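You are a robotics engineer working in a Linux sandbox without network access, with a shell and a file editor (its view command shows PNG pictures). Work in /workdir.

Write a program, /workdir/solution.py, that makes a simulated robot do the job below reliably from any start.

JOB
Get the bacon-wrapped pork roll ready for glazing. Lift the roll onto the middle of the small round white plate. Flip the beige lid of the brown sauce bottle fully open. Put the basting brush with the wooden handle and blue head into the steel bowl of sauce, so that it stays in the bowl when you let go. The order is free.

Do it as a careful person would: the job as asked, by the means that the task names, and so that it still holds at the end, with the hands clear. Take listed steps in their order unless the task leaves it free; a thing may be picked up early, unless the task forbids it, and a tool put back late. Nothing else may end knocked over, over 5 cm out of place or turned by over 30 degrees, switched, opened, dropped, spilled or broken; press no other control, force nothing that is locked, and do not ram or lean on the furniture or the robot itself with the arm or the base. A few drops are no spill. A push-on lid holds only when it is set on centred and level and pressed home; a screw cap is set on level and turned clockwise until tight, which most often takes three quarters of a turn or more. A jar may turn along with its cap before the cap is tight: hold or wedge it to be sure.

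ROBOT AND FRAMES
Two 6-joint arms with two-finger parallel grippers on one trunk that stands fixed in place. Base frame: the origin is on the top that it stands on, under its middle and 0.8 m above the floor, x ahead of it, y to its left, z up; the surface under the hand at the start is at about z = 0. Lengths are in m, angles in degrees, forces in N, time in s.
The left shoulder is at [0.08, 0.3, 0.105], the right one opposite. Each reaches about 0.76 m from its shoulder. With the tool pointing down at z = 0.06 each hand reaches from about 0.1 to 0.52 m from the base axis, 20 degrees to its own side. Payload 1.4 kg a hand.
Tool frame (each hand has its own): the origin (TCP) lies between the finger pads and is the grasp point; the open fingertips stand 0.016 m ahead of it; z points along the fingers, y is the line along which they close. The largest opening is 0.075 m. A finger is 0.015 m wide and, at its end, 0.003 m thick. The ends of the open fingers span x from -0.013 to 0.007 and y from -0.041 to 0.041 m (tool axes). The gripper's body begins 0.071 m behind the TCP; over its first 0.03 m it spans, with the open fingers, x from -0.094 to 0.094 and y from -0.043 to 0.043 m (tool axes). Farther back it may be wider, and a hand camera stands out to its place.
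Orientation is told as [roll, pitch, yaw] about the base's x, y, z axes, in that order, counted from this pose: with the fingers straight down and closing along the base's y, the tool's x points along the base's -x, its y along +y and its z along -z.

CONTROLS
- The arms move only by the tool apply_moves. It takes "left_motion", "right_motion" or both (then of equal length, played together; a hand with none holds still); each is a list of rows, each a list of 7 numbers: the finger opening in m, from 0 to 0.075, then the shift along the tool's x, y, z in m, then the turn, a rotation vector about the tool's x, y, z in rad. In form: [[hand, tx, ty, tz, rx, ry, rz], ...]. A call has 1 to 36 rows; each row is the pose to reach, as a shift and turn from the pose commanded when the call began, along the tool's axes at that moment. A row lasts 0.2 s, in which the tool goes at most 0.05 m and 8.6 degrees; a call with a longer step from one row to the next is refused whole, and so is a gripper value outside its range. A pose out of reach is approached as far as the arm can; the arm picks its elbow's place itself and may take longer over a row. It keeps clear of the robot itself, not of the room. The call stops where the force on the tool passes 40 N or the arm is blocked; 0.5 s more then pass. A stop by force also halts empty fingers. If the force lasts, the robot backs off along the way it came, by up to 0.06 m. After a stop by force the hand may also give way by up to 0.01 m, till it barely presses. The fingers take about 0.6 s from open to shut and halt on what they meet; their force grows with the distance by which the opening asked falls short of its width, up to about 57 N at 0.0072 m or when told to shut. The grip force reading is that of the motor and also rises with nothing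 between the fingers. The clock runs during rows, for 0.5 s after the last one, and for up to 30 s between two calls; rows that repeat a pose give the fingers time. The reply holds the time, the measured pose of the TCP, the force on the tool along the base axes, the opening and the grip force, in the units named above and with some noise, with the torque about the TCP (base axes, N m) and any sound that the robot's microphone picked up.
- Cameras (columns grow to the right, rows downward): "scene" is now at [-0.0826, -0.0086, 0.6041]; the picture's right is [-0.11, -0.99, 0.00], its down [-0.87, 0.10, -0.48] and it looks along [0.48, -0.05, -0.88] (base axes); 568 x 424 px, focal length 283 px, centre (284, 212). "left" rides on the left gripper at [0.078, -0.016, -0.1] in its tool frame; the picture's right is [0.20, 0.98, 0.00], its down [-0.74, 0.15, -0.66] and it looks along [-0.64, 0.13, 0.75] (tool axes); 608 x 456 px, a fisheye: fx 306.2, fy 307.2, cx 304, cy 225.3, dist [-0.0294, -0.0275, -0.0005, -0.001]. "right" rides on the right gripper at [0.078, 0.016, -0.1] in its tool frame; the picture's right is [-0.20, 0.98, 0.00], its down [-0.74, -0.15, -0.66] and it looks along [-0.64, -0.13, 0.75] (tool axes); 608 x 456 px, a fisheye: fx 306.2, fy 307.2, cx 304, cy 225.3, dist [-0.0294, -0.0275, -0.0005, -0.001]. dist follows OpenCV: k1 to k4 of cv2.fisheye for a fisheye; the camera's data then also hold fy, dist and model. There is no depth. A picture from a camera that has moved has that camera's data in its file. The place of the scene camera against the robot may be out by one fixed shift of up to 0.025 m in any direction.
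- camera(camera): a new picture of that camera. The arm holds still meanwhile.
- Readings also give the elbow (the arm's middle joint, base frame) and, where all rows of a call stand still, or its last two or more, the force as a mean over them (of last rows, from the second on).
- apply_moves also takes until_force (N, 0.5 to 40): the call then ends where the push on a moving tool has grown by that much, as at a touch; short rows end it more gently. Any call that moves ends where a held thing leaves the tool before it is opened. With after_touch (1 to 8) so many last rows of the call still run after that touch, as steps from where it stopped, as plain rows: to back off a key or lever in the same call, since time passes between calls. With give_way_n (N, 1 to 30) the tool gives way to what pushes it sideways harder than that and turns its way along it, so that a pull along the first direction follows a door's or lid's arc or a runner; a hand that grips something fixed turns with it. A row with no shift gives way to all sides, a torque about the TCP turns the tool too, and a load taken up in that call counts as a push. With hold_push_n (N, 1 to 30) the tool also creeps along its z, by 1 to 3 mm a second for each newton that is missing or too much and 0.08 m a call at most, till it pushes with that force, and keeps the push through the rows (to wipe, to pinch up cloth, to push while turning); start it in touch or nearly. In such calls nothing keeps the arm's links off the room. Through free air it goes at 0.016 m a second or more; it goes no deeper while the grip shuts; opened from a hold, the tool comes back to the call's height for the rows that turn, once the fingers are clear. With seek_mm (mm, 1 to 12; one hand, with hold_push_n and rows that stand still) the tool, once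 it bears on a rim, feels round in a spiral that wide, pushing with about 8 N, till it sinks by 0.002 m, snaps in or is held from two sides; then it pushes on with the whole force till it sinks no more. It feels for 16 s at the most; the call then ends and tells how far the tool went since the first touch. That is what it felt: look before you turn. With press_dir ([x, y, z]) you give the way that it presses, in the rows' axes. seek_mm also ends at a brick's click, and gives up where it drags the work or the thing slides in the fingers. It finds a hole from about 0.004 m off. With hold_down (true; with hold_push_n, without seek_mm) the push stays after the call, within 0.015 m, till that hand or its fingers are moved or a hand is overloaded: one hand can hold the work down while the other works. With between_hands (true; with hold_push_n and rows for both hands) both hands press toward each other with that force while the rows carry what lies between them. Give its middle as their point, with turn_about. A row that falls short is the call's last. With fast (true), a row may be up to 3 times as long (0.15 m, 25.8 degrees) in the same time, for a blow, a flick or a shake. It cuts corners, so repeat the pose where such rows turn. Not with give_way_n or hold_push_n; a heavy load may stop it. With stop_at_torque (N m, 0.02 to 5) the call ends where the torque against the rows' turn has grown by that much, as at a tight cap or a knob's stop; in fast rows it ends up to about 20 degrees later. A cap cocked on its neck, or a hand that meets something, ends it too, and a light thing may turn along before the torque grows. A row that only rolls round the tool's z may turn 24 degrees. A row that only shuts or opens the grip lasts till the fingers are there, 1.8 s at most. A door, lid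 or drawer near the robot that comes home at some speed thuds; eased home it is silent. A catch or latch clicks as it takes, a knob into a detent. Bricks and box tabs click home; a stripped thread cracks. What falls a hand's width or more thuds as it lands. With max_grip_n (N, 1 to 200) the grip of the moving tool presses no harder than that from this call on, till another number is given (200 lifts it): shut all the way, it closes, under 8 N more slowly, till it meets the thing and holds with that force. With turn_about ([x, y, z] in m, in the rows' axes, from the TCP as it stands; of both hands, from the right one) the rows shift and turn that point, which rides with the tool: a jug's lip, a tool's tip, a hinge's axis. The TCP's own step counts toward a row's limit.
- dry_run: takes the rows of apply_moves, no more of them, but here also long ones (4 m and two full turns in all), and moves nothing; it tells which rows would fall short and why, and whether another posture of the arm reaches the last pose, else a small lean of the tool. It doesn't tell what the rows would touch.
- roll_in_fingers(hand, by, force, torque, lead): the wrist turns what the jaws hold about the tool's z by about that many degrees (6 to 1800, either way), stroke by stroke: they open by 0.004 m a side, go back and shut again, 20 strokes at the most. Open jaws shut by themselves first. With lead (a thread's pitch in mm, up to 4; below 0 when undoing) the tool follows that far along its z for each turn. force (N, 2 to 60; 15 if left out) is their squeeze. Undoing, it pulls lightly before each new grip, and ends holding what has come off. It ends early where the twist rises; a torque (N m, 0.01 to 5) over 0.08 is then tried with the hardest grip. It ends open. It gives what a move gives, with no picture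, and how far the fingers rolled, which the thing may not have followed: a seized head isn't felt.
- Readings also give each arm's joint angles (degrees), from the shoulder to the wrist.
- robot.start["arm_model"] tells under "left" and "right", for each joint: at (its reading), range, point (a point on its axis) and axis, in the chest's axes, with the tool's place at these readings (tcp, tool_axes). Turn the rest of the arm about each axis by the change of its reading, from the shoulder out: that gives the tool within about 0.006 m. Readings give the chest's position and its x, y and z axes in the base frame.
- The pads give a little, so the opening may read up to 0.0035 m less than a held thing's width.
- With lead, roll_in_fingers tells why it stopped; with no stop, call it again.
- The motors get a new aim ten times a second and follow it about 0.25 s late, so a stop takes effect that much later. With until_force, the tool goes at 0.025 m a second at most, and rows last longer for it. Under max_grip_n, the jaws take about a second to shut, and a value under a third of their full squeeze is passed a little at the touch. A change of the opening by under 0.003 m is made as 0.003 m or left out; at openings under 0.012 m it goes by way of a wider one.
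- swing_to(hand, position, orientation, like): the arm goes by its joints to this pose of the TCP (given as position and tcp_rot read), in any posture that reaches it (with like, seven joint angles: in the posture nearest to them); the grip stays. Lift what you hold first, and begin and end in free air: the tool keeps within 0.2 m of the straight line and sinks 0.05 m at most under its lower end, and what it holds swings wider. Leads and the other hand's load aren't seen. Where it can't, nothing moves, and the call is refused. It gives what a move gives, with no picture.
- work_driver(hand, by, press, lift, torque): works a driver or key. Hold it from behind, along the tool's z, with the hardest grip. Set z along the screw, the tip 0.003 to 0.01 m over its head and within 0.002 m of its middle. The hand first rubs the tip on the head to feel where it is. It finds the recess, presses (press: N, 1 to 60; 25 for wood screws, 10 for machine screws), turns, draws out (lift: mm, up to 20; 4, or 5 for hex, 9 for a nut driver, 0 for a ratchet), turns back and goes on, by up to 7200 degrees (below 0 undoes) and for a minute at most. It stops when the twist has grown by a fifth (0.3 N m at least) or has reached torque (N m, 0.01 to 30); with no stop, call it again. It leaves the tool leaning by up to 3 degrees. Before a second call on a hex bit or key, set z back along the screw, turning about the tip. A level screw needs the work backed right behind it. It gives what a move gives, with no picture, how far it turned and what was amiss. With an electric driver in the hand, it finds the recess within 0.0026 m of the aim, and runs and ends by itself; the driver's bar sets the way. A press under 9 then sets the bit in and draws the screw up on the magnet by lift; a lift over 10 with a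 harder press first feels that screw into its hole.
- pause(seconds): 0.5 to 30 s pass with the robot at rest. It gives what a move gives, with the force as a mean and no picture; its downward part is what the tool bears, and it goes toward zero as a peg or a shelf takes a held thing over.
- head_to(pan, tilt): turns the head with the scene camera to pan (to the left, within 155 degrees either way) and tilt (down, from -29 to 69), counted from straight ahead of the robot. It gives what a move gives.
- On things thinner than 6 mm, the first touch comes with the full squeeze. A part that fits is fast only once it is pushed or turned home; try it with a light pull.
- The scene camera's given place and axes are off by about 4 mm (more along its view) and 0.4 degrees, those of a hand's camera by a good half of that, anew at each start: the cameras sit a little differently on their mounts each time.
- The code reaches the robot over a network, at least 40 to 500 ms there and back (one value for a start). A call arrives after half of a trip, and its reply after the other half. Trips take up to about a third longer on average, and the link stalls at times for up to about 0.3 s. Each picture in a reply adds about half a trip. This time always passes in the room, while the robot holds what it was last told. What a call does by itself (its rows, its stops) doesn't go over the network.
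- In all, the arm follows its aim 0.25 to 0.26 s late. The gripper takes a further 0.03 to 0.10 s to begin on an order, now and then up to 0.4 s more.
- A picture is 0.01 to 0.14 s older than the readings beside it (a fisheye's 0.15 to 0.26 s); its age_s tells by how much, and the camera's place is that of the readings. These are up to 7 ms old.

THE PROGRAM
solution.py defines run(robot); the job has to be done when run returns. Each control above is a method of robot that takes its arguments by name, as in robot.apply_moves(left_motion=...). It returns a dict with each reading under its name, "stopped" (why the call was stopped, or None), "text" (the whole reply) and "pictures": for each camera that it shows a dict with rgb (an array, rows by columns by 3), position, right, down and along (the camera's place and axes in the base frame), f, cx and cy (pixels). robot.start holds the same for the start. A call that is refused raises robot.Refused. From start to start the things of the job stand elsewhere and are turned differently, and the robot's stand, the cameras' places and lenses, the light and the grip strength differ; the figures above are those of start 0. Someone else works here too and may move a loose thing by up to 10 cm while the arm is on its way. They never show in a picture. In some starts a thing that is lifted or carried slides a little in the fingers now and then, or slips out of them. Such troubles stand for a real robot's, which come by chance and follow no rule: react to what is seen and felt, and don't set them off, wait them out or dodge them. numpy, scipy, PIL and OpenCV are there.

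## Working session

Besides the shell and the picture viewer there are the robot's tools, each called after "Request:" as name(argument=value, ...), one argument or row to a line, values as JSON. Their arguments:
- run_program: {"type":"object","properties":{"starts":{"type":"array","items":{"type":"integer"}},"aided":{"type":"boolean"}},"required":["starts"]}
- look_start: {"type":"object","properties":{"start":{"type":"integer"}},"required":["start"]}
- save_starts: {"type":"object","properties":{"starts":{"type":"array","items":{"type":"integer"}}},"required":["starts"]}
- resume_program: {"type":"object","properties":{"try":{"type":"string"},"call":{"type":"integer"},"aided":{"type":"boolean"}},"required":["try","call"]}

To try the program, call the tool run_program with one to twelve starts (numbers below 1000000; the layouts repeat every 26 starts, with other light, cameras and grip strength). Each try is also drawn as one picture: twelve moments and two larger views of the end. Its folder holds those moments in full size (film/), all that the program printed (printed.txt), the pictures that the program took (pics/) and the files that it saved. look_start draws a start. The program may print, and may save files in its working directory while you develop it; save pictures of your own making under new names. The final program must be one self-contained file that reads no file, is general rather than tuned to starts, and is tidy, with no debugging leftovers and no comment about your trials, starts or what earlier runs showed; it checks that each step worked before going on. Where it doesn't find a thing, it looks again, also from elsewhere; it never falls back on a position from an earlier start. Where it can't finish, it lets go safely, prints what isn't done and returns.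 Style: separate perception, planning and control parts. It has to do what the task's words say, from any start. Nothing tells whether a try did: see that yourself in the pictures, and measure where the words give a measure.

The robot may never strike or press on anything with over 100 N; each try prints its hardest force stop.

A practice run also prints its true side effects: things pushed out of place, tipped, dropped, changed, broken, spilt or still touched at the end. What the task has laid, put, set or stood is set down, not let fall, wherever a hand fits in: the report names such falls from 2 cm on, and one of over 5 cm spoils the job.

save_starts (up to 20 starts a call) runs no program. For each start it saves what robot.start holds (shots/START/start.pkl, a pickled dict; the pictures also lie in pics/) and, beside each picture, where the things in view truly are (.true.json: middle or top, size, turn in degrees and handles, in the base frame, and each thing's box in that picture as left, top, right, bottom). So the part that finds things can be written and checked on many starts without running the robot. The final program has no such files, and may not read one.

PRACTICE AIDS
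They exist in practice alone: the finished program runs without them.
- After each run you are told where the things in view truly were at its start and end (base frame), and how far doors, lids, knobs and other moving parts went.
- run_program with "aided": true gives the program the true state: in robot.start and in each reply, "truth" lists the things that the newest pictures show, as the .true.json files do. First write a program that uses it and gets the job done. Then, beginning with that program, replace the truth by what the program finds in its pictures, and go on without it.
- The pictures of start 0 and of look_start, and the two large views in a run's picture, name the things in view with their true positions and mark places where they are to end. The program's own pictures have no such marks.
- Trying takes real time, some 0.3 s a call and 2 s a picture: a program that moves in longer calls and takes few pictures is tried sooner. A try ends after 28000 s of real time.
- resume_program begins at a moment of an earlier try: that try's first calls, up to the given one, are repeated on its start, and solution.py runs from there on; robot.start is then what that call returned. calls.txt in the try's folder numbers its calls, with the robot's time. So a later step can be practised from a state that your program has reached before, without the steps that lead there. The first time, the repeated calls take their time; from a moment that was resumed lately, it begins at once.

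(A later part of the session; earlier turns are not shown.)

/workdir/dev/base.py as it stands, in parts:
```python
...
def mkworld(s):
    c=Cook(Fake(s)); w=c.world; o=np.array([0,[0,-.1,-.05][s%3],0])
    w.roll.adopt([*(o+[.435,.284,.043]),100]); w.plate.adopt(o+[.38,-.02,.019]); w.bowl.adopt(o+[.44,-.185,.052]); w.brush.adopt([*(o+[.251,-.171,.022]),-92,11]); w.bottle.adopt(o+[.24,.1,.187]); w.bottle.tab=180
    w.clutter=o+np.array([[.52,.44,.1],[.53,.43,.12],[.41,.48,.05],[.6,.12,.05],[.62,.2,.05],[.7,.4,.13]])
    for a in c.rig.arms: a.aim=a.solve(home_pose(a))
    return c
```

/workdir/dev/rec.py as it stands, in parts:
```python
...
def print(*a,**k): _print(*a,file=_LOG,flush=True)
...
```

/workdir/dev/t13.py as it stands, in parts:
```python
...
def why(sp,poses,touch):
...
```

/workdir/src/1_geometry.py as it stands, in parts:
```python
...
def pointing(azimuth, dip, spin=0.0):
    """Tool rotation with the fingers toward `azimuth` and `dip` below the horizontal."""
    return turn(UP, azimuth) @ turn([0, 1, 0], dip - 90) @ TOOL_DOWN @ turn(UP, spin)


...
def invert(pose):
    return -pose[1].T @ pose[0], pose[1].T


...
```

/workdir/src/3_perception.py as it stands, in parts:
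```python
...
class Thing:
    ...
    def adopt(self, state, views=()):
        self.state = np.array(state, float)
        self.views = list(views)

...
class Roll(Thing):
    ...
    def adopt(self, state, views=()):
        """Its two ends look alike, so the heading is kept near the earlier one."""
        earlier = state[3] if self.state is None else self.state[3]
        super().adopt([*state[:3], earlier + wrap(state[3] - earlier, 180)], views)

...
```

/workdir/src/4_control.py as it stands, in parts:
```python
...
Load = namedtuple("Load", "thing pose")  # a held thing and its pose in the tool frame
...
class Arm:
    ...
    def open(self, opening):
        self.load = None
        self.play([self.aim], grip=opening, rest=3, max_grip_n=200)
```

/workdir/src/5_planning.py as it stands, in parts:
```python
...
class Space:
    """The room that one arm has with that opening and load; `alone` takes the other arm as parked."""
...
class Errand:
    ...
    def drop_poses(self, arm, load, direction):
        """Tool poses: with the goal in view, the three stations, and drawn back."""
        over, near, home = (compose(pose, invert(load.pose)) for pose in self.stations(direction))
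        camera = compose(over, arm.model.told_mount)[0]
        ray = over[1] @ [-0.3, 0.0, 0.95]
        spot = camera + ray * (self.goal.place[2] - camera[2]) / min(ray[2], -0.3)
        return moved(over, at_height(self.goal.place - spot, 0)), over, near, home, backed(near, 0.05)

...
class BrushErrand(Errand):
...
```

Request:
run_program(
  starts=[26,27,28,29,30,31],
  aided=true,
)

```text
start 26: the program ran to its end; ended at 314 s after 179 calls; force stops 0; side effects: none; picture: runs/021_start26/film.png
truly, at the start (base frame, m): bacon-wrapped pork roll middle [0.438, 0.284, 0.043]; side plate top [0.38, -0.02, 0.006], turned -90.0 degrees; sauce flip lid middle [0.239, 0.1, 0.191], turned to -0.0 degrees (shut 0.0, open 150.0); pastry brush middle [0.251, -0.171, 0.022], turned -92.0 degrees; steel sauce bowl middle [0.44, -0.185, 0.026], turned -90.0 degrees; clear zip bag middle [0.466, 0.287, 0.02], its own corners [[0.355, 0.435, 0.02], [0.329, 0.163, 0.02], [0.578, 0.139, 0.02], [0.604, 0.411, 0.02]], 100% lying open; pounded pork cutlet middle [0.376, -0.386, 0.007]; ham slice middle [0.487, -0.337, 0.003], its own corners [[0.437, -0.287, 0.003], [0.437, -0.387, 0.003], [0.537, -0.387, 0.003], [0.537, -0.287, 0.003]], 100% lying open; white prep tray middle [0.485, -0.39, 0.008], turned -90.0 degrees; tongs middle [0.268, -0.386, 0.015], turned -90.0 degrees; slab of sliced bacon middle [0.354, 0.474, 0.026]; shaker flap middle [0.539, 0.442, 0.167], turned to 62.0 degrees (shut 0.0, open 130.0); black sifter cap middle [0.542, 0.448, 0.145], turned -90.0 degrees; barbecue rub shaker middle [0.542, 0.448, 0.086], turned -90.0 degrees; Swiss cheese slice middle [0.487, -0.445, 0.003], its own corners [[0.442, -0.4, 0.003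], [0.442, -0.49, 0.003], [0.532, -0.49, 0.003], [0.532, -0.4, 0.003]], 100% lying open; bamboo cutting board middle [0.59, 0.287, 0.01], turned -92.0 degrees
truly, at the end (base frame, m): bacon-wrapped pork roll middle [0.38, -0.023, 0.029]; side plate top [0.38, -0.02, 0.006], turned -90.0 degrees; sauce flip lid middle [0.281, 0.101, 0.195], turned to 150.0 degrees (shut 0.0, open 150.0); pastry brush middle [0.457, -0.132, 0.058], turned -109.0 degrees; steel sauce bowl middle [0.439, -0.186, 0.026], turned -90.0 degrees; tongs middle [0.268, -0.386, 0.015], turned -90.0 degrees; barbecue sauce bottle middle [0.239, 0.1, 0.093], turned -89.0 degrees; pounded pork cutlet middle [0.376, -0.386, 0.007]; slab of sliced bacon middle [0.354, 0.474, 0.026]; bacon wrapper middle [0.346, 0.498, 0.018], its own corners [[0.187, 0.54, 0.023], [0.229, 0.368, 0.0], [0.525, 0.465, 0.02], [0.382, 0.596, 0.07]], 99% lying open; clear zip bag middle [0.465, 0.287, 0.02], its own corners [[0.355, 0.436, 0.02], [0.326, 0.163, 0.02], [0.575, 0.137, 0.02], [0.604, 0.41, 0.02]], 100% lying open; black sifter cap middle [0.542, 0.448, 0.145], turned -90.0 degrees; ham slice middle [0.487, -0.337, 0.003], its own corners [[0.437, -0.287, 0.003], [0.437, -0.387, 0.003], [0.537, -0.387, 0.003], [0.537, -0.287, 0.003]], 100% lying open; white prep tray middle [0.485, -0.39, 0.008], turned -90.0 degrees; barbecue rub shaker middle [0.542, 0.448, 0.086], turned -90.0 degrees; Swiss cheese slice middle [0.487, -0.445, 0.003], its own corners [[0.442, -0.4, 0.003], [0.442, -0.49, 0.003], [0.532, -0.49, 0.003], [0.532, -0.4, 0.003]], 100% lying open
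truly, parts that move: sauce flip lid turns from 0 (shut) to 150 (open) degrees: -0 at the start, -0 to 150 on the way, 150 at the end; shaker flap turns from 0 (shut) to 130 (open) degrees: 62 at the start, 62 to 62 on the way, 62 at the end
Brush into the bowl: injected drop.
Brush into the bowl: the brush cannot be brought to the bowl.
Brush into the bowl: the brush cannot be brought to the bowl.
Brush into the bowl: no hand can take the brush to the bowl.
All three steps are done.

start 27: the program ran to its end; ended at 255 s after 140 calls; force stops 0; side effects: none; picture: runs/021_start27/film.png
truly, at the start (base frame, m): bacon-wrapped pork roll middle [0.438, 0.184, 0.043]; side plate top [0.38, -0.12, 0.006], turned -90.0 degrees; sauce flip lid middle [0.239, 0.0, 0.191], turned to -0.0 degrees (shut 0.0, open 150.0); pastry brush middle [0.251, -0.271, 0.022], turned -92.0 degrees; steel sauce bowl middle [0.44, -0.285, 0.026], turned -90.0 degrees; slab of sliced bacon middle [0.354, 0.374, 0.026]; black sifter cap middle [0.542, 0.348, 0.145], turned -90.0 degrees; barbecue rub shaker middle [0.542, 0.348, 0.086], turned -90.0 degrees; bacon wrapper middle [0.346, 0.398, 0.018], its own corners [[0.187, 0.44, 0.023], [0.229, 0.268, 0.0], [0.525, 0.365, 0.02], [0.382, 0.496, 0.07]], 99% lying open; clear zip bag middle [0.466, 0.187, 0.02], its own corners [[0.355, 0.335, 0.02], [0.329, 0.063, 0.02], [0.578, 0.039, 0.02], [0.604, 0.311, 0.02]], 100% lying open; ham slice middle [0.487, -0.437, 0.003], its own corners [[0.437, -0.387, 0.003], [0.437, -0.487, 0.003], [0.537, -0.487, 0.003], [0.537, -0.387, 0.003]], 100% lying open; side plate middle [0.38, -0.12, 0.01], turned -90.0 degrees; pounded pork cutlet middle [0.376, -0.486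, 0.007]; white prep tray middle [0.485, -0.49, 0.008], turned -90.0 degrees; bamboo cutting board middle [0.59, 0.187, 0.01], turned -92.0 degrees; tongs middle [0.268, -0.486, 0.015], turned -90.0 degrees
truly, at the end (base frame, m): bacon-wrapped pork roll middle [0.378, -0.122, 0.029]; side plate top [0.38, -0.12, 0.006], turned -90.0 degrees; sauce flip lid middle [0.281, -0.001, 0.195], turned to 150.0 degrees (shut 0.0, open 150.0); pastry brush middle [0.448, -0.231, 0.057], turned -99.0 degrees; steel sauce bowl middle [0.44, -0.285, 0.026], turned -90.0 degrees; slab of sliced bacon middle [0.354, 0.374, 0.026]; bacon wrapper middle [0.346, 0.398, 0.018], its own corners [[0.187, 0.44, 0.023], [0.229, 0.268, 0.0], [0.525, 0.365, 0.02], [0.382, 0.496, 0.07]], 99% lying open; shaker flap middle [0.539, 0.342, 0.167], turned to 62.0 degrees (shut 0.0, open 130.0); black sifter cap middle [0.542, 0.348, 0.145], turned -90.0 degrees; tongs middle [0.268, -0.486, 0.015], turned -90.0 degrees; barbecue rub shaker middle [0.542, 0.348, 0.086], turned -90.0 degrees; pounded pork cutlet middle [0.376, -0.486, 0.007]; clear zip bag middle [0.464, 0.186, 0.02], its own corners [[0.353, 0.335, 0.02], [0.325, 0.063, 0.02], [0.574, 0.037, 0.02], [0.602, 0.31, 0.02]], 100% lying open; side plate middle [0.38, -0.12, 0.01], turned -90.0 degrees; ham slice middle [0.487, -0.437, 0.003], its own corners [[0.437, -0.387, 0.003], [0.437, -0.487, 0.003], [0.537, -0.487, 0.003], [0.537, -0.387, 0.003]], 100% lying open; barbecue sauce bottle middle [0.24, -0.001, 0.093], turned -90.0 degrees
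truly, parts that move: sauce flip lid turns from 0 (shut) to 150 (open) degrees: -0 at the start, -0 to 150 on the way, 150 at the end; shaker flap turns from 0 (shut) to 130 (open) degrees: 62 at the start, 62 to 62 on the way, 62 at the end
Brush into the bowl: injected drop.
All three steps are done.

start 28: the program ran to its end; ended at 281 s after 141 calls; force stops 0; side effects: none; picture: runs/021_start28/film.png
truly, at the start (base frame, m): bacon-wrapped pork roll middle [0.438, 0.234, 0.043]; side plate top [0.38, -0.07, 0.006], turned -90.0 degrees; sauce flip lid middle [0.239, 0.05, 0.191], turned to -0.0 degrees (shut 0.0, open 150.0); pastry brush middle [0.251, -0.221, 0.022], turned -92.0 degrees; steel sauce bowl middle [0.44, -0.235, 0.026], turned -90.0 degrees; clear zip bag middle [0.466, 0.237, 0.02], its own corners [[0.355, 0.385, 0.02], [0.329, 0.113, 0.02], [0.578, 0.089, 0.02], [0.604, 0.361, 0.02]], 100% lying open; slab of sliced bacon middle [0.354, 0.424, 0.026]; black sifter cap middle [0.542, 0.398, 0.145], turned -90.0 degrees; ham slice middle [0.487, -0.387, 0.003], its own corners [[0.437, -0.337, 0.003], [0.437, -0.437, 0.003], [0.537, -0.437, 0.003], [0.537, -0.337, 0.003]], 100% lying open; barbecue rub shaker middle [0.542, 0.398, 0.086], turned -90.0 degrees; pounded pork cutlet middle [0.376, -0.436, 0.007]; bacon wrapper middle [0.346, 0.448, 0.018], its own corners [[0.187, 0.49, 0.023], [0.229, 0.318, 0.0], [0.525, 0.415, 0.02], [0.382, 0.546, 0.07]], 99% lying open; white prep tray middle [0.485, -0.44, 0.008], turned -90.0 degrees; tongs middle [0.268, -0.436, 0.015], turned -90.0 degrees; bamboo cutting board middle [0.59, 0.237, 0.01], turned -92.0 degrees; Swiss cheese slice middle [0.487,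 -0.495, 0.003], its own corners [[0.442, -0.45, 0.003], [0.442, -0.54, 0.003], [0.532, -0.54, 0.003], [0.532, -0.45, 0.003]], 100% lying open
truly, at the end (base frame, m): bacon-wrapped pork roll middle [0.379, -0.073, 0.029]; side plate top [0.38, -0.07, 0.006], turned -90.0 degrees; sauce flip lid middle [0.282, 0.049, 0.195], turned to 150.0 degrees (shut 0.0, open 150.0); pastry brush middle [0.449, -0.18, 0.058], turned -99.0 degrees; steel sauce bowl middle [0.44, -0.235, 0.026], turned -90.0 degrees; slab of sliced bacon middle [0.354, 0.424, 0.026]; tongs middle [0.268, -0.436, 0.015], turned -90.0 degrees; bacon wrapper middle [0.346, 0.448, 0.018], its own corners [[0.187, 0.49, 0.023], [0.229, 0.318, 0.0], [0.525, 0.415, 0.02], [0.382, 0.546, 0.07]], 99% lying open; shaker flap middle [0.539, 0.392, 0.167], turned to 62.0 degrees (shut 0.0, open 130.0); pounded pork cutlet middle [0.375, -0.436, 0.007]; black sifter cap middle [0.542, 0.398, 0.145], turned -90.0 degrees; barbecue sauce bottle middle [0.24, 0.05, 0.093], turned -91.0 degrees; clear zip bag middle [0.465, 0.236, 0.02], its own corners [[0.355, 0.386, 0.02], [0.326, 0.113, 0.02], [0.575, 0.087, 0.02], [0.603, 0.36, 0.02]], 100% lying open; barbecue rub shaker middle [0.542, 0.398, 0.086], turned -90.0 degrees; ham slice middle [0.487, -0.387, 0.003], its own corners [[0.437, -0.337, 0.003], [0.437, -0.437, 0.003], [0.537, -0.437, 0.003], [0.537, -0.337, 0.003]], 100% lying open; white prep tray middle [0.485, -0.44, 0.008], turned -90.0 degrees
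truly, parts that move: sauce flip lid turns from 0 (shut) to 150 (open) degrees: -0 at the start, -0 to 150 on the way, 150 at the end; shaker flap turns from 0 (shut) to 130 (open) degrees: 62 at the start, 62 to 62 on the way, 62 at the end
Brush into the bowl: injected drop.
All three steps are done.

start 29: the program ran to its end; ended at 303 s after 175 calls; force stops 0; side effects: none; picture: runs/021_start29/film.png
truly, at the start (base frame, m): bacon-wrapped pork roll middle [0.438, 0.284, 0.043]; side plate top [0.38, -0.02, 0.006], turned -90.0 degrees; sauce flip lid middle [0.239, 0.1, 0.191], turned to -0.0 degrees (shut 0.0, open 150.0); pastry brush middle [0.251, -0.171, 0.022], turned -92.0 degrees; steel sauce bowl middle [0.44, -0.185, 0.026], turned -90.0 degrees; clear zip bag middle [0.466, 0.287, 0.02], its own corners [[0.355, 0.435, 0.02], [0.329, 0.163, 0.02], [0.578, 0.139, 0.02], [0.604, 0.411, 0.02]], 100% lying open; pounded pork cutlet middle [0.376, -0.386, 0.007]; ham slice middle [0.487, -0.337, 0.003], its own corners [[0.437, -0.287, 0.003], [0.437, -0.387, 0.003], [0.537, -0.387, 0.003], [0.537, -0.287, 0.003]], 100% lying open; white prep tray middle [0.485, -0.39, 0.008], turned -90.0 degrees; tongs middle [0.268, -0.386, 0.015], turned -90.0 degrees; shaker flap middle [0.539, 0.442, 0.167], turned to 62.0 degrees (shut 0.0, open 130.0); slab of sliced bacon middle [0.354, 0.474, 0.026]; black sifter cap middle [0.542, 0.448, 0.145], turned -90.0 degrees; barbecue rub shaker middle [0.542, 0.448, 0.086], turned -90.0 degrees; Swiss cheese slice middle [0.487, -0.445, 0.003], its own corners [[0.442, -0.4, 0.003], [0.442, -0.49, 0.003], [0.532, -0.49, 0.003], [0.532, -0.4, 0.003]], 100% lying open; bamboo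 cutting board middle [0.59, 0.287, 0.01], turned -92.0 degrees
truly, at the end (base frame, m): bacon-wrapped pork roll middle [0.381, -0.024, 0.029]; side plate top [0.38, -0.02, 0.006], turned -90.0 degrees; sauce flip lid middle [0.281, 0.101, 0.195], turned to 150.0 degrees (shut 0.0, open 150.0); pastry brush middle [0.453, -0.131, 0.056], turned -91.0 degrees; steel sauce bowl middle [0.453, -0.186, 0.026], turned -85.0 degrees; tongs middle [0.268, -0.386, 0.015], turned -90.0 degrees; barbecue sauce bottle middle [0.239, 0.101, 0.093], turned -89.0 degrees; pounded pork cutlet middle [0.376, -0.386, 0.007]; slab of sliced bacon middle [0.354, 0.474, 0.026]; clear zip bag middle [0.466, 0.287, 0.02], its own corners [[0.355, 0.436, 0.02], [0.328, 0.163, 0.02], [0.577, 0.138, 0.02], [0.604, 0.411, 0.02]], 100% lying open; bacon wrapper middle [0.346, 0.498, 0.018], its own corners [[0.187, 0.54, 0.023], [0.229, 0.368, 0.0], [0.525, 0.465, 0.02], [0.382, 0.596, 0.07]], 99% lying open; black sifter cap middle [0.542, 0.448, 0.145], turned -90.0 degrees; ham slice middle [0.487, -0.337, 0.003], its own corners [[0.437, -0.287, 0.003], [0.437, -0.387, 0.003], [0.537, -0.387, 0.003], [0.537, -0.287, 0.003]], 100% lying open; white prep tray middle [0.485, -0.39, 0.008], turned -90.0 degrees; barbecue rub shaker middle [0.542, 0.448, 0.086], turned -90.0 degrees; Swiss cheese slice middle [0.487, -0.445, 0.003], its own corners [[0.442, -0.4, 0.003], [0.442, -0.49, 0.003], [0.532, -0.49, 0.003], [0.532, -0.4, 0.003]], 100% lying open
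truly, parts that move: sauce flip lid turns from 0 (shut) to 150 (open) degrees: -0 at the start, -0 to 150 on the way, 150 at the end; shaker flap turns from 0 (shut) to 130 (open) degrees: 62 at the start, 62 to 62 on the way, 62 at the end
Brush into the bowl: the right arm was stopped: stopped in row 4 (right hand): the held thing left the tool; the commanded pose is now the measured one.
Brush into the bowl: injected drop.
Brush into the bowl: the right arm was stopped: stopped in row 10 (right hand): the held thing left the tool; the commanded pose is now the measured one.
All three steps are done.

start 30: the program ran to its end; ended at 314 s after 168 calls; force stops 0; side effects: none; picture: runs/021_start30/film.png
truly, at the start (base frame, m): bacon-wrapped pork roll middle [0.438, 0.184, 0.043]; side plate top [0.38, -0.12, 0.006], turned -90.0 degrees; sauce flip lid middle [0.239, 0.0, 0.191], turned to -0.0 degrees (shut 0.0, open 150.0); pastry brush middle [0.251, -0.271, 0.022], turned -92.0 degrees; steel sauce bowl middle [0.44, -0.285, 0.026], turned -90.0 degrees; slab of sliced bacon middle [0.354, 0.374, 0.026]; black sifter cap middle [0.542, 0.348, 0.145], turned -90.0 degrees; barbecue rub shaker middle [0.542, 0.348, 0.086], turned -90.0 degrees; bacon wrapper middle [0.346, 0.398, 0.018], its own corners [[0.187, 0.44, 0.023], [0.229, 0.268, 0.0], [0.525, 0.365, 0.02], [0.382, 0.496, 0.07]], 99% lying open; clear zip bag middle [0.466, 0.187, 0.02], its own corners [[0.355, 0.335, 0.02], [0.329, 0.063, 0.02], [0.578, 0.039, 0.02], [0.604, 0.311, 0.02]], 100% lying open; ham slice middle [0.487, -0.437, 0.003], its own corners [[0.437, -0.387, 0.003], [0.437, -0.487, 0.003], [0.537, -0.487, 0.003], [0.537, -0.387, 0.003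]], 100% lying open; side plate middle [0.38, -0.12, 0.01], turned -90.0 degrees; pounded pork cutlet middle [0.376, -0.486, 0.007]; white prep tray middle [0.485, -0.49, 0.008], turned -90.0 degrees; tongs middle [0.268, -0.486, 0.015], turned -90.0 degrees; bamboo cutting board middle [0.59, 0.187, 0.01], turned -92.0 degrees
truly, at the end (base frame, m): bacon-wrapped pork roll middle [0.378, -0.122, 0.029]; side plate top [0.38, -0.12, 0.006], turned -90.0 degrees; sauce flip lid middle [0.28, 0.002, 0.195], turned to 150.0 degrees (shut 0.0, open 150.0); pastry brush middle [0.448, -0.241, 0.057], turned -100.0 degrees; steel sauce bowl middle [0.438, -0.293, 0.026], turned -87.0 degrees; slab of sliced bacon middle [0.354, 0.374, 0.026]; bacon wrapper middle [0.346, 0.398, 0.018], its own corners [[0.187, 0.44, 0.023], [0.229, 0.268, 0.0], [0.525, 0.365, 0.02], [0.382, 0.496, 0.07]], 99% lying open; shaker flap middle [0.539, 0.342, 0.167], turned to 62.0 degrees (shut 0.0, open 130.0); tongs middle [0.268, -0.486, 0.015], turned -90.0 degrees; black sifter cap middle [0.542, 0.348, 0.145], turned -90.0 degrees; pounded pork cutlet middle [0.376, -0.486, 0.007]; barbecue rub shaker middle [0.542, 0.348, 0.086], turned -90.0 degrees; clear zip bag middle [0.466, 0.187, 0.02], its own corners [[0.355, 0.335, 0.02], [0.329, 0.063, 0.02], [0.578, 0.039, 0.02], [0.604, 0.311, 0.02]], 100% lying open; side plate middle [0.38, -0.12, 0.01], turned -90.0 degrees; ham slice middle [0.487, -0.437, 0.003], its own corners [[0.437, -0.387, 0.003], [0.437, -0.487, 0.003], [0.537, -0.487, 0.003], [0.537, -0.387, 0.003]], 100% lying open; barbecue sauce bottle middle [0.238, 0.001, 0.093], turned -89.0 degrees
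truly, parts that move: sauce flip lid turns from 0 (shut) to 150 (open) degrees: -0 at the start, -0 to 150 on the way, 150 at the end; shaker flap turns from 0 (shut) to 130 (open) degrees: 62 at the start, 62 to 62 on the way, 62 at the end
Brush into the bowl: injected drop.
All three steps are done.

start 31: the program ran to its end; ended at 250 s after 142 calls; force stops 0; side effects: none; picture: runs/021_start31/film.png
truly, at the start (base frame, m): bacon-wrapped pork roll middle [0.438, 0.234, 0.043]; side plate top [0.38, -0.07, 0.006], turned -90.0 degrees; sauce flip lid middle [0.239, 0.05, 0.191], turned to -0.0 degrees (shut 0.0, open 150.0); pastry brush middle [0.251, -0.221, 0.022], turned -92.0 degrees; steel sauce bowl middle [0.44, -0.235, 0.026], turned -90.0 degrees; clear zip bag middle [0.466, 0.237, 0.02], its own corners [[0.355, 0.385, 0.02], [0.329, 0.113, 0.02], [0.578, 0.089, 0.02], [0.604, 0.361, 0.02]], 100% lying open; slab of sliced bacon middle [0.354, 0.424, 0.026]; black sifter cap middle [0.542, 0.398, 0.145], turned -90.0 degrees; ham slice middle [0.487, -0.387, 0.003], its own corners [[0.437, -0.337, 0.003], [0.437, -0.437, 0.003], [0.537, -0.437, 0.003], [0.537, -0.337, 0.003]], 100% lying open; barbecue rub shaker middle [0.542, 0.398, 0.086], turned -90.0 degrees; pounded pork cutlet middle [0.376, -0.436, 0.007]; bacon wrapper middle [0.346, 0.448, 0.018], its own corners [[0.187, 0.49, 0.023], [0.229, 0.318, 0.0], [0.525, 0.415, 0.02], [0.382, 0.546, 0.07]], 99% lying open; white prep tray middle [0.485, -0.44, 0.008], turned -90.0 degrees; tongs middle [0.268, -0.436, 0.015], turned -90.0 degrees; bamboo cutting board middle [0.59, 0.237, 0.01], turned -92.0 degrees; Swiss cheese slice middle [0.487,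 -0.495, 0.003], its own corners [[0.442, -0.45, 0.003], [0.442, -0.54, 0.003], [0.532, -0.54, 0.003], [0.532, -0.45, 0.003]], 100% lying open
truly, at the end (base frame, m): bacon-wrapped pork roll middle [0.378, -0.068, 0.029]; side plate top [0.38, -0.07, 0.006], turned -90.0 degrees; sauce flip lid middle [0.281, 0.05, 0.195], turned to 150.0 degrees (shut 0.0, open 150.0); pastry brush middle [0.45, -0.191, 0.057], turned -101.0 degrees; steel sauce bowl middle [0.44, -0.244, 0.026], turned -91.0 degrees; slab of sliced bacon middle [0.354, 0.424, 0.026]; tongs middle [0.268, -0.436, 0.015], turned -90.0 degrees; bacon wrapper middle [0.346, 0.448, 0.018], its own corners [[0.187, 0.49, 0.023], [0.229, 0.318, 0.0], [0.525, 0.415, 0.02], [0.382, 0.546, 0.07]], 99% lying open; shaker flap middle [0.539, 0.392, 0.167], turned to 62.0 degrees (shut 0.0, open 130.0); pounded pork cutlet middle [0.376, -0.436, 0.007]; black sifter cap middle [0.542, 0.398, 0.145], turned -90.0 degrees; barbecue sauce bottle middle [0.239, 0.05, 0.093], turned -90.0 degrees; clear zip bag middle [0.466, 0.237, 0.02], its own corners [[0.355, 0.385, 0.02], [0.329, 0.112, 0.02], [0.578, 0.089, 0.02], [0.604, 0.361, 0.02]], 100% lying open; barbecue rub shaker middle [0.542, 0.398, 0.086], turned -90.0 degrees; ham slice middle [0.487, -0.387, 0.003], its own corners [[0.437, -0.337, 0.003], [0.437, -0.437, 0.003], [0.537, -0.437, 0.003], [0.537, -0.337, 0.003]], 100% lying open; white prep tray middle [0.485, -0.44, 0.008], turned -90.0 degrees
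truly, parts that move: sauce flip lid turns from 0 (shut) to 150 (open) degrees: -0 at the start, -0 to 150 on the way, 150 at the end; shaker flap turns from 0 (shut) to 130 (open) degrees: 62 at the start, 62 to 62 on the way, 62 at the end
Brush into the bowl: injected drop.
All three steps are done.
```

```bash
cd /workdir && for s in 26 29 30; do echo == $s; awk '/INJECT|left the tool/{f=1} f' runs/021_start$s/log.txt | grep -v "go<withdraw\|back_out\|detect.*scene\|detect bottle\|observe bottle\|snap\|open_lid" | awk '/find_tab/{exit} 1' | grep "TROUBLE\|INJECT\|plan_\|load v\|detect brush\|verify\|feel<\|shut<" | cut -c1-175; done
```

```text
== 26
INJECT drop brush 16 18 [ 0.4172 -0.1668  0.1054]
TROUBLE injected drop
   detect brush v32 right [  0.4169  -0.1987   0.0562 264.8571   3.3856] 0.82 T [0.43, -0.193, 0.058] -90.0 0 
   plan_grasp right (180, 70, 0, 0.08) 0.045
   detect brush v33 right [  0.4168  -0.2024   0.065  268.8413   7.1681] 0.97 T [0.43, -0.193, 0.058] -90.0 0 
#81 r t137 cpu0.0 feel<pick_up n10 aim [ 0.419 -0.123  0.073] err [-0.5 -0.7  1. ] F [-0.5, -0.2, 1.3] w 0.045 
#82 r t138 cpu0.0 feel<pick_up n3 aim [ 0.419 -0.118  0.059] err [-0.9  0.2  1.1] F [0.6, -1.3, 0.9] w 0.045 
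#83 r t141 cpu0.0 shut<pick_up n1 aim [ 0.419 -0.118  0.059] err [-0.7 -0.2 -0.2] F [0.5, -0.2, 0.2] w 0.0173 
   load v34 [ 73.6   0.8 -22.1] change [-1.3  0.8  0.6] 1.3 [  0.4183  -0.194    0.0999 -90.9199  -0.3354] T [0.431, -0.192, 0.102] -91.0 0 
TROUBLE the brush cannot be brought to the bowl
#87 r t146 cpu0.5 feel<withdraw n18 aim [ 0.417 -0.118  0.059] err [0. 0. 0.] F [-3.7, -0.6, -1.1] w 0.0173 stopped in row 11 (right hand): the force on the tool changed by as
   detect brush v37 right [  0.4154  -0.1935   0.057  -90.5173   0.5817] 0.86 T [0.429, -0.191, 0.058] -90.0 0 
   plan_grasp right (180, 80, 0, 0.08) 0.045
   detect brush v38 right [  0.4158  -0.1968   0.0642 -91.3295   4.6371] 1.0 T [0.429, -0.191, 0.058] -90.0 0 
#97 r t166 cpu0.0 feel<pick_up n10 aim [ 0.418 -0.116  0.072] err [-0.7  0.4  2.4] F [-0.3, -0.4, 1.0] w 0.0431 
#98 r t167 cpu0.0 feel<pick_up n3 aim [ 0.418 -0.114  0.058] err [-1.5 -0.5  2.5] F [-0.4, -0.7, 1.4] w 0.0431 
#99 r t170 cpu0.0 shut<pick_up n1 aim [ 0.418 -0.114  0.058] err [-0.2 -0.2  0.7] F [0.9, 0.1, 0.8] w 0.0173 
   load v39 [ 95.8   1.1 -20.3] change [ 17.2   1.1 -12.2] 8.2 [  0.4157  -0.2117   0.1104 -92.8493   9.6483] T [0.43, -0.191, 0.104] -91.0 1 
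TROUBLE the brush cannot be brought to the bowl
#103 r t175 cpu0.5 feel<withdraw n18 aim [ 0.417 -0.116  0.058] err [0. 0. 0.] F [-0.7, -1.5, -0.9] w 0.0173 stopped in row 11 (right hand): the force on the tool changed by a
   detect brush v42 right [  0.4358  -0.2055   0.0421 261.4956   5.8387] 0.87 T [0.429, -0.191, 0.058] -91.0 0 
TROUBLE no hand can take the brush to the bowl
   detect brush v44 right [  0.41    -0.196    0.0584 269.8629  -0.263 ] 0.84 T [0.429, -0.191, 0.058] -91.0 0 
   plan_grasp right (180, 80, 0, 0.08) 0.045
   detect brush v45 right [  0.4151  -0.196    0.0633 268.2274   4.3347] 1.0 T [0.429, -0.191, 0.058] -91.0 0 
#117 r t207 cpu0.0 feel<pick_up n10 aim [ 0.417 -0.118  0.076] err [-1.7  0.6  0.4] F [2.4, 0.8, 1.6] w 0.0462 
#118 r t209 cpu0.0 feel<pick_up n3 aim [ 0.417 -0.117  0.062] err [-1.3  0.2  1.5] F [0.0, -1.0, 0.7] w 0.0462 
#119 r t212 cpu0.0 shut<pick_up n1 aim [ 0.417 -0.117  0.062] err [-0.7 -0.2  0.4] F [2.4, 0.9, 2.4] w 0.0171 
   load v46 [81.9 -0.4 -5.4] change [ 3.3 -0.4  3.2] 0.5 [  0.4157  -0.1984   0.1033 -91.6355   4.4999] T [0.429, -0.191, 0.101] -91.0 0 
   plan_drop 250
   load v48 [81.3 -0.2 -5.4] change [-0.6  0.2  0.1] 0.2 [   0.4208   -0.2579    0.0833 -109.5372   -7.6045] T [0.435, -0.25, 0.082] -108.0 12 
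   load v49 [83.  -0.9 -3.5] change [ 1.7 -0.6  1.8] 2.4 [   0.4494   -0.138     0.0616 -109.199   -31.3865] T [0.462, -0.128, 0.064] -109.0 33 
#128 r t223 cpu0.0 feel<set_down n3 aim [ 0.467 -0.08   0.109] err [0. 0. 0.] F [-1.3, 0.6, -0.9] w 0.0173 stopped in row 4 (right hand): the force on the tool changed by as m
   detect brush v50 right [   0.4422   -0.1467    0.0615 -110.4752  -22.4439] 0.95 T [0.457, -0.132, 0.058] -109.0 28 
   detect brush v51 right [   0.4414   -0.1412    0.0597 -111.2959  -26.6148] 0.76 T [0.457, -0.132, 0.058] -109.0 28 
   verify True 0.0584
== 29
TROUBLE the right arm was stopped: stopped in row 4 (right hand): the held thing left the tool; the commanded pose is now the measured one
   detect brush v32 right [  0.2561  -0.1104   0.0024 261.4445   1.4922] 0.95 T [0.252, -0.11, 0.005] -98.0 179 
   plan_grasp right (180, 80, 0, 0.033) 0.045
   detect brush v33 right [  0.2558  -0.1059   0.005  262.7603   1.6936] 0.97 T [0.252, -0.11, 0.005] -98.0 179 
#80 r t133 cpu0.0 feel<pick_up n10 aim [ 0.26  -0.076  0.022] err [-0.6 -0.1  0.5] F [0.6, -1.7, 1.2] w 0.0446 
#81 r t134 cpu0.0 feel<pick_up n3 aim [ 0.258 -0.076  0.015] err [0. 0. 0.] F [0.3, -1.0, 2.1] w 0.0446 stopped in row 4 (right hand): the force on the tool changed by as much
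#83 r t138 cpu0.0 shut<pick_up n1 aim [ 0.258 -0.076  0.017] err [ 0.2  0.1 -1.1] F [-0.4, 0.6, -0.4] w 0.0161 
   load v34 [30.9 -0.5  6.9] change [-1.2 -0.5 -0.2] 1.2 [  0.2566  -0.1033   0.04   -97.1258   0.3344] T [0.254, -0.109, 0.04] -98.0 179 
   plan_drop 260
INJECT drop brush 7 18 [ 0.3395 -0.1087  0.1104]
TROUBLE injected drop
   detect brush v37 right [  0.3372  -0.1337   0.0184 260.8166  -5.4086] 0.96 T [0.332, -0.138, 0.02] -97.0 172 
   plan_grasp right (180, 70, 0, 0.057) 0.03
   detect brush v38 right [  0.3352  -0.1394   0.0238 262.7026  -3.8938] 1.0 T [0.332, -0.138, 0.02] -97.0 172 
#99 r t170 cpu0.0 feel<pick_up n10 aim [ 0.342 -0.086  0.044] err [-1.1  0.4  0.8] F [-0.3, 0.1, 1.3] w 0.0299 
#100 r t171 cpu0.0 feel<pick_up n3 aim [ 0.343 -0.08   0.032] err [-0.9  0.5  1.5] F [0.0, -0.6, 1.6] w 0.0299 
#101 r t174 cpu0.0 shut<pick_up n1 aim [ 0.343 -0.08   0.032] err [-0.   0.1  0.4] F [-2.2, -1.7, -0.6] w 0.0168 
   load v39 [ 54.5   0.3 -15.1] change [ 0.7  0.3 -0.9] 1.5 [  0.3368  -0.1345   0.0632 -97.6105  -6.8834] T [0.333, -0.138, 0.063] -98.0 172 
   plan_drop 260
TROUBLE the right arm was stopped: stopped in row 10 (right hand): the held thing left the tool; the commanded pose is now the measured one
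   detect brush v42 right [  0.3953  -0.1201   0.0287 255.9281 -15.9223] 0.88 T [0.39, -0.133, 0.033] -105.0 164 
   plan_grasp right (180, 80, 0, 0.033) 0.045
   detect brush v43 right [  0.3949  -0.1281   0.0325 255.2757 -12.5695] 0.98 T [0.39, -0.133, 0.033] -105.0 164 
#115 r t199 cpu0.0 feel<pick_up n10 aim [ 0.4   -0.105  0.06 ] err [-1.7 -1.   2. ] F [0.3, -0.6, 1.9] w 0.0451 
#116 r t200 cpu0.0 feel<pick_up n3 aim [ 0.402 -0.099  0.047] err [-0.6  0.2  2.4] F [-1.1, -0.3, 0.7] w 0.0451 
#117 r t204 cpu0.0 shut<pick_up n1 aim [ 0.402 -0.099  0.047] err [-0.2 -0.1  0.6] F [2.9, -0.4, 1.4] w 0.0161 
   load v44 [32.1  0.6 -1.2] change [-0.5  0.6 -1.1] 6.6 [   0.3941   -0.1278    0.0775 -103.057   -22.1947] T [0.39, -0.133, 0.075] -105.0 165 
   plan_drop 270
   load v46 [32.9  0.2  0.8] change [ 0.8 -0.4  2. ] 7.1 [  0.4598  -0.1828   0.0834 -91.7329  -1.4809] T [0.455, -0.187, 0.084] -92.0 179 
   load v47 [33.3 -0.1  2.7] change [ 0.4 -0.4  1.9] 2.0 [  0.4565  -0.1253   0.0591 -91.0545 -26.1997] T [0.452, -0.13, 0.06] -91.0 152 
#126 r t213 cpu0.0 feel<set_down n3 aim [ 0.458 -0.103  0.087] err [0. 0. 0.] F [2.1, 0.3, -0.1] w 0.0161 stopped in row 3 (right hand): the force on the tool changed by as mu
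   detect brush v48 right [  0.4579  -0.1276   0.0572 -90.4705 -21.4889] 0.94 T [0.453, -0.131, 0.056] -91.0 156 
   detect brush v49 right [  0.4526  -0.1274   0.06   268.9627 -22.7901] 0.71 T [0.453, -0.131, 0.056] -91.0 156 
   verify True 0.0565
== 30
INJECT drop brush 13 17 [ 0.3998 -0.2565  0.1144]
TROUBLE injected drop
   detect brush v46 right [  0.3834  -0.2864   0.0626 257.4104   2.1568] 0.93 T [0.395, -0.281, 0.058] -100.0 3 
   plan_grasp right (180, 80, 0, 0.08) 0.045
   detect brush v47 right [  0.3907  -0.2775   0.0613 258.9755   4.5734] 1.0 T [0.395, -0.281, 0.058] -100.0 3 
#111 r t200 cpu0.0 feel<pick_up n10 aim [ 0.404 -0.207  0.076] err [-0.7 -1.4  1. ] F [-0.1, -0.4, 1.9] w 0.045 
#112 r t202 cpu0.0 feel<pick_up n3 aim [ 0.405 -0.205  0.062] err [-0.6 -0.8  0.9] F [-0.2, 0.1, 1.2] w 0.045 
#113 r t205 cpu0.0 shut<pick_up n1 aim [ 0.405 -0.205  0.062] err [-0.3  0.   0.1] F [1.5, -0.6, 2.6] w 0.017 
   load v48 [73.2 -0.2 -4.2] change [-5.5 -0.2  4.3] 0.0 [   0.3918   -0.2765    0.0977 -100.359     1.0633] T [0.395, -0.281, 0.1] -100.0 3 
   plan_drop 260
   load v50 [74.6  0.2 -5.6] change [ 1.4  0.3 -1.4] 0.1 [   0.4392   -0.345     0.0885 -100.1363   -7.8044] T [0.444, -0.347, 0.09] -100.0 10 
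   load v51 [69.6 -0.6 -1.8] change [-5.1 -0.7  3.8] 3.7 [  0.4452  -0.2236   0.0612 -99.5665 -32.3522] T [0.447, -0.231, 0.062] -100.0 29 
#123 r t218 cpu0.0 feel<set_down n3 aim [ 0.456 -0.179  0.099] err [0. 0. 0.] F [-1.0, 0.0, 0.2] w 0.017 stopped in row 4 (right hand): the force on the tool changed by as muc
   detect brush v52 right [   0.4433   -0.2445    0.0565 -101.1256  -17.9943] 0.95 T [0.448, -0.241, 0.057] -100.0 24 
   detect brush v53 right [  0.4482  -0.2418   0.0525 256.5255 -19.7241] 0.72 T [0.448, -0.241, 0.057] -100.0 24 
   verify True 0.0544
```

```bash
cd /workdir && cat > /tmp/t.py <<'EOF'
__name__='x'
exec(open('/workdir/dev/t13.py').read())
for s in (0,1):
  c=mkworld(s); w=c.world; w.roll.adopt([*(w.plate.place+[0,0,.011]),100]); e=BrushErrand(w); arm=c.rig.arms[1]
  for end,dip,al in ((180,70,.08),(180,80,.08),(180,80,.033),(0,90,.08),(0,90,.033)):
    rot=pointing(end,dip); pose=(np.array([-al,0,0])-.005*rot[:,2],rot); L=Load(w.brush,invert(pose)); sp=Space(w,arm,.036,L,alone=True); em=Space(w,arm,.036,alone=True)
    out=[]
    for d in range(0,360,20):
        P=e.drop_poses(arm,L,d); r=[why(sp,[p],(w.bowl,)).replace('0:','') for p in P[:4]]+[why(em,P[4:],(w.brush,w.plate)).replace('0:','')]
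        if r.count('ok')>=3: out.append(f'{d}:'+'/'.join(r))
    print(s,end,dip,al,' '.join(out))
EOF
python3 /tmp/t.py
```

```text
0 180 70 0.08 100:ok/ok/ok/ok/j3 120:ok/ok/ok/ok/ok 140:ok/ok/ok/ok/ok 160:ok/ok/ok/ok/ok 180:ok/ok/ok/ok/ok 200:ok/ok/ok/ok/ok 220:ok/ok/ok/ok/ok 240:ok/ok/ok/ok/ok 260:ok/ok/ok/ok/ok 280:ok/ok/ok/ok/ok
0 180 80 0.08 100:ok/ok/ok/ok/j3 120:ok/ok/ok/ok/ok 140:ok/j3/ok/ok/ok 160:ok/reach/ok/ok/ok 180:ok/reach/ok/ok/ok 200:ok/reach/ok/ok/ok 220:ok/reach/ok/ok/ok 240:ok/reach/ok/ok/ok 260:ok/ok/ok/ok/ok 280:ok/ok/ok/ok/ok 300:ok/ok/ok/ok/j3
0 180 80 0.033 100:ok/ok/ok/ok/j3 120:ok/ok/ok/ok/ok 140:ok/ok/ok/ok/ok 160:ok/ok/ok/ok/ok 180:ok/ok/ok/ok/ok 200:ok/ok/ok/ok/ok 220:ok/ok/ok/ok/ok 240:ok/ok/ok/ok/ok 260:ok/ok/ok/ok/ok 280:ok/ok/ok/ok/ok 300:ok/ok/ok/ok/j3
0 0 90 0.08 80:j3/ok/ok/ok/j3 100:j3/ok/ok/ok/ok 120:ok/j5/ok/ok/ok 280:ok/ok/ok/ok/ok 300:ok/ok/ok/ok/j3
0 0 90 0.033 100:ok/ok/ok/ok/ok 120:ok/ok/ok/ok/ok 260:ok/j5/j5/ok/ok 280:ok/ok/ok/ok/ok 300:ok/ok/ok/ok/j3
1 180 70 0.08 80:ok/ok/ok/ok/j3 100:ok/ok/ok/ok/ok 120:ok/ok/ok/ok/ok 140:ok/ok/ok/ok/ok 160:ok/ok/ok/ok/ok 180:ok/ok/ok/ok/ok 200:ok/ok/ok/ok/ok 220:ok/ok/ok/ok/ok 240:ok/ok/ok/ok/ok 260:ok/ok/ok/ok/ok 280:ok/ok/ok/ok/j3
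1 180 80 0.08 80:ok/ok/ok/ok/j3 100:ok/ok/ok/ok/ok 120:ok/ok/ok/ok/ok 140:ok/reach/ok/ok/ok 160:ok/reach/ok/ok/ok 180:ok/reach/ok/ok/ok 200:ok/reach/ok/ok/ok 220:ok/reach/ok/ok/ok 240:ok/ok/ok/ok/ok 260:ok/ok/ok/ok/ok 280:ok/ok/ok/ok/j3
1 180 80 0.033 80:ok/ok/ok/ok/j3 100:ok/ok/ok/ok/ok 120:ok/ok/ok/ok/ok 140:ok/ok/ok/ok/ok 160:ok/ok/ok/ok/ok 180:ok/ok/ok/ok/ok 200:ok/ok/ok/ok/ok 220:ok/ok/ok/ok/ok 240:ok/ok/ok/ok/ok 260:ok/ok/ok/ok/ok 280:ok/ok/ok/ok/j3
1 0 90 0.08 80:ok/ok/ok/ok/j3 100:ok/ok/ok/ok/ok 260:ok/j5/ok/ok/ok 280:ok/ok/ok/ok/ok 300:j3/ok/ok/ok/j3
1 0 90 0.033 80:ok/ok/ok/ok/j3 100:ok/ok/ok/ok/ok 120:ok/j5/j5/ok/ok 260:ok/ok/ok/ok/ok 280:ok/ok/ok/ok/ok 300:ok/ok/ok/ok/j3
```

```bash
cd /workdir && grep -n "" runs/021_start26/log.txt | sed -n '1,14p;60,112p' | cut -c1-190
```

```text
1:   solve 0.52 53 [ 0.3  0.4 -0.4  3.3 -0.4  1.1  3.7  0.6 -1.6] [ 0.2  0.3  0.8  2.7  1.5 -6.5  0.5  2.4 -2.5]
2:   detect plate v7 left [ 0.362  -0.0244  0.0242] 0.66 T [0.38, -0.02, 0.006] -90.0  
3:   detect plate v14 right [ 0.3673 -0.0257  0.0196] 0.9 T [0.38, -0.02, 0.006] -90.0  
4:   detect bowl v7 left [ 0.4227 -0.1938  0.0552] 0.5 T [0.44, -0.185, 0.026] -90.0 0 
5:   detect bowl v14 right [ 0.4273 -0.1914  0.0505] 0.87 T [0.44, -0.185, 0.026] -90.0 0 
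6:   detect roll v7 left [ 0.4246  0.2772  0.042  98.6219] 0.84 T [0.438, 0.284, 0.043]   
7:   detect roll v14 right [ 0.4255  0.3129  0.0379 95.3177] 0.66 T [0.438, 0.284, 0.043]   
8:   detect brush v7 left [  0.2312  -0.1727   0.0285 267.4599   9.7536] 0.94 T [0.251, -0.171, 0.022] -92.0 11 
9:   detect brush v14 right [  0.2392  -0.1757   0.0219 268.3659   9.9135] 0.97 T [0.251, -0.171, 0.022] -92.0 11 
10:   detect bottle v7 left [0.2262 0.0972 0.1899] 0.84 T [0.239, 0.1, 0.191]   -0.0
11:   detect bottle v14 right [0.2282 0.0917 0.188 ] 0.86 T [0.239, 0.1, 0.191]   -0.0
12:   detect plate v15 scene [ 0.393  -0.0106  0.0255] 1.0 T [0.38, -0.02, 0.006] -90.0  
13:   detect bowl v15 scene [ 0.4565 -0.1765  0.0573] 0.78 T [0.44, -0.185, 0.026] -90.0 0 
14:   detect roll v15 scene [ 0.4577  0.2941  0.0372 99.8745] 0.99 T [0.438, 0.284, 0.043]   
60:#60 r t94 cpu1.1 _run<go n15 aim [ 0.235 -0.141  0.098] err [0.8 1.7 1.1] F [-1.5, -2.4, -1.7] w 0.045 
61:   detect brush v28 right [  0.2363  -0.1754   0.0218 268.3553  11.4368] 0.97 T [0.251, -0.171, 0.022] -92.0 11 
62:   observe brush True [  0.2362  -0.1752   0.0226 268.5084   9.6224]
63:#62 r t95 cpu0.6 _run<pick_up n2 aim [ 0.237 -0.143  0.082] err [-0.4  0.4  0.7] F [1.2, 1.6, 1.0] w 0.045 
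64:#63 r t98 cpu0.0 feel<pick_up n10 aim [ 0.237 -0.143  0.036] err [0.1 0.9 1.8] F [-0.8, 0.1, 1.0] w 0.045 
65:#64 r t100 cpu0.0 feel<pick_up n3 aim [ 0.237 -0.143  0.022] err [-0.3  0.7  1.7] F [-0.6, -0.5, 1.9] w 0.045 
66:#65 r t103 cpu0.0 shut<pick_up n1 aim [ 0.237 -0.143  0.022] err [-0.9  1.4  1.3] F [0.1, -1.3, 0.4] w 0.0161 
67:#66 r t104 cpu0.0 _run<pick_up n3 aim [ 0.237 -0.143  0.067] err [-0.5  2.2 -0.3] F [0.8, -0.1, -2.4] w 0.0161 
68:   load v29 [34.8 -0.4  2.1] change [ 1.  -0.4  1.5] 0.3 [  0.2361  -0.1753   0.0644 -91.0099   9.7264] T [0.251, -0.17, 0.065] -91.0 9 
69:   detect bottle v30 scene [0.2286 0.0958 0.1813] 0.74 T [0.239, 0.1, 0.191]   -0.0
70:   plan_drop 270
71:#69 r t109 cpu0.5 _run<go n16 aim [ 0.418 -0.167  0.106] err [-0.5  0.6 -0.9] F [-3.5, -1.6, -2.2] w 0.0161 
72:INJECT drop brush 16 18 [ 0.4172 -0.1668  0.1054]
73:#70 r t111 cpu0.0 _run<go n1 aim [ 0.418 -0.167  0.106] err [-0.4  1.4 -0.6] F [0.4, -0.1, -0.3] w 0.075 
74:#71 r t116 cpu0.0 _run<go n1 aim [ 0.418 -0.167  0.106] err [-0.2  1.1 -1.1] F [-0.1, -0.1, -0.7] w 0.0 
75:TROUBLE injected drop
76:#72 r t117 cpu0.0 open<withdraw n1 aim [ 0.418 -0.167  0.106] err [-0.2  1.1 -1.1] F [0.4, 0.7, -0.5] w 0.026 
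77:#73 r t119 cpu0.0 back_out<withdraw n5 aim [ 0.418 -0.184  0.164] err [-0.7  0.3  0.9] F [-3.9, -0.7, -2.4] w 0.026 
78:#74 r t123 cpu0.0 _run<go n13 aim [ 0.27 -0.32  0.26] err [2.2 1.4 0.2] F [0.6, 0.7, -0.6] w 0.026 
79:   detect brush v31 scene [  0.4301  -0.2026   0.0445 269.8531  -0.0027] 0.96 T [0.43, -0.193, 0.058] -90.0 0 
80:   detect bottle v31 scene [0.23   0.0965 0.1792] 0.74 T [0.239, 0.1, 0.191]   -0.0
81:#76 r t127 cpu2.0 _run<go n6 aim [ 0.372 -0.243  0.115] err [-1.8 -1.1 -0.7] F [-0.3, -0.5, 2.2] w 0.026 
82:   detect brush v32 right [  0.4169  -0.1987   0.0562 264.8571   3.3856] 0.82 T [0.43, -0.193, 0.058] -90.0 0 
83:   observe brush True [  0.4169  -0.1987   0.0562 264.8571   3.3856]
84:   plan_grasp right (180, 70, 0, 0.08) 0.045
85:#78 r t132 cpu2.8 _run<go n8 aim [ 0.422 -0.142  0.128] err [0.  1.5 0. ] F [-1.5, -1.8, -0.2] w 0.045 
86:   detect brush v33 right [  0.4168  -0.2024   0.065  268.8413   7.1681] 0.97 T [0.43, -0.193, 0.058] -90.0 0 
87:   observe brush True [  0.418   -0.1966   0.0561 269.5971   0.9701]
88:#80 r t134 cpu0.5 _run<pick_up n2 aim [ 0.418 -0.138  0.116] err [-1.  -0.6 -2.4] F [4.6, 1.1, 1.9] w 0.045 
89:#81 r t137 cpu0.0 feel<pick_up n10 aim [ 0.419 -0.123  0.073] err [-0.5 -0.7  1. ] F [-0.5, -0.2, 1.3] w 0.045 
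90:#82 r t138 cpu0.0 feel<pick_up n3 aim [ 0.419 -0.118  0.059] err [-0.9  0.2  1.1] F [0.6, -1.3, 0.9] w 0.045 
91:#83 r t141 cpu0.0 shut<pick_up n1 aim [ 0.419 -0.118  0.059] err [-0.7 -0.2 -0.2] F [0.5, -0.2, 0.2] w 0.0173 
92:#84 r t143 cpu0.0 _run<pick_up n3 aim [ 0.419 -0.118  0.104] err [ 0.7  1.  -1.1] F [-1.9, -1.2, -1.6] w 0.0173 
93:   load v34 [ 73.6   0.8 -22.1] change [-1.3  0.8  0.6] 1.3 [  0.4183  -0.194    0.0999 -90.9199  -0.3354] T [0.431, -0.192, 0.102] -91.0 0 
94:   detect bottle v35 scene [0.2291 0.0962 0.1804] 0.72 T [0.239, 0.1, 0.191]   -0.0
95:TROUBLE the brush cannot be brought to the bowl
96:#87 r t146 cpu0.5 feel<withdraw n18 aim [ 0.417 -0.118  0.059] err [0. 0. 0.] F [-3.7, -0.6, -1.1] w 0.0173 stopped in row 11 (right hand): the force on the tool changed by as much as was
97:#88 r t148 cpu0.0 open<withdraw n1 aim [ 0.417 -0.118  0.059] err [ 0.9  0.4 -0.1] F [-3.3, -1.4, -0.9] w 0.0431 
98:#89 r t150 cpu0.0 back_out<withdraw n5 aim [ 0.417 -0.138  0.116] err [ 1.2 -0.8 -3.1] F [-0.7, 0.1, -2.2] w 0.0431 
99:#90 r t153 cpu0.0 _run<go n13 aim [ 0.27 -0.32  0.26] err [ 0.   1.4 -0.3] F [0.9, -1.3, 1.5] w 0.0431 
100:   detect bottle v36 scene [0.2306 0.0965 0.1783] 0.72 T [0.239, 0.1, 0.191]   -0.0
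101:#92 r t157 cpu0.7 _run<go n11 aim [ 0.399 -0.264  0.126] err [ 0.4 -0.8 -0.6] F [0.3, 0.6, 0.5] w 0.0431 
102:   detect brush v37 right [  0.4154  -0.1935   0.057  -90.5173   0.5817] 0.86 T [0.429, -0.191, 0.058] -90.0 0 
103:   observe brush True [  0.4154  -0.1935   0.057  -90.5173   0.5817]
104:   plan_grasp right (180, 80, 0, 0.08) 0.045
105:#94 r t161 cpu2.4 _run<go n6 aim [ 0.416 -0.127  0.135] err [-0.2  0.3  0.7] F [-5.3, -2.4, -2.7] w 0.0431 
106:   detect brush v38 right [  0.4158  -0.1968   0.0642 -91.3295   4.6371] 1.0 T [0.429, -0.191, 0.058] -90.0 0 
107:   observe brush True [  0.4166  -0.1933   0.0556 -91.18     1.677 ]
108:#96 r t163 cpu0.6 _run<pick_up n2 aim [ 0.418 -0.123  0.118] err [-1.2  0.3  1. ] F [-0.5, -0.9, 0.5] w 0.0431 
109:#97 r t166 cpu0.0 feel<pick_up n10 aim [ 0.418 -0.116  0.072] err [-0.7  0.4  2.4] F [-0.3, -0.4, 1.0] w 0.0431 
110:#98 r t167 cpu0.0 feel<pick_up n3 aim [ 0.418 -0.114  0.058] err [-1.5 -0.5  2.5] F [-0.4, -0.7, 1.4] w 0.0431 
111:#99 r t170 cpu0.0 shut<pick_up n1 aim [ 0.418 -0.114  0.058] err [-0.2 -0.2  0.7] F [0.9, 0.1, 0.8] w 0.0173 
112:#100 r t172 cpu0.0 _run<pick_up n3 aim [ 0.418 -0.114  0.103] err [0.6 0.1 1.1] F [-5.1, -2.7, -2.5] w 0.0173 
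```

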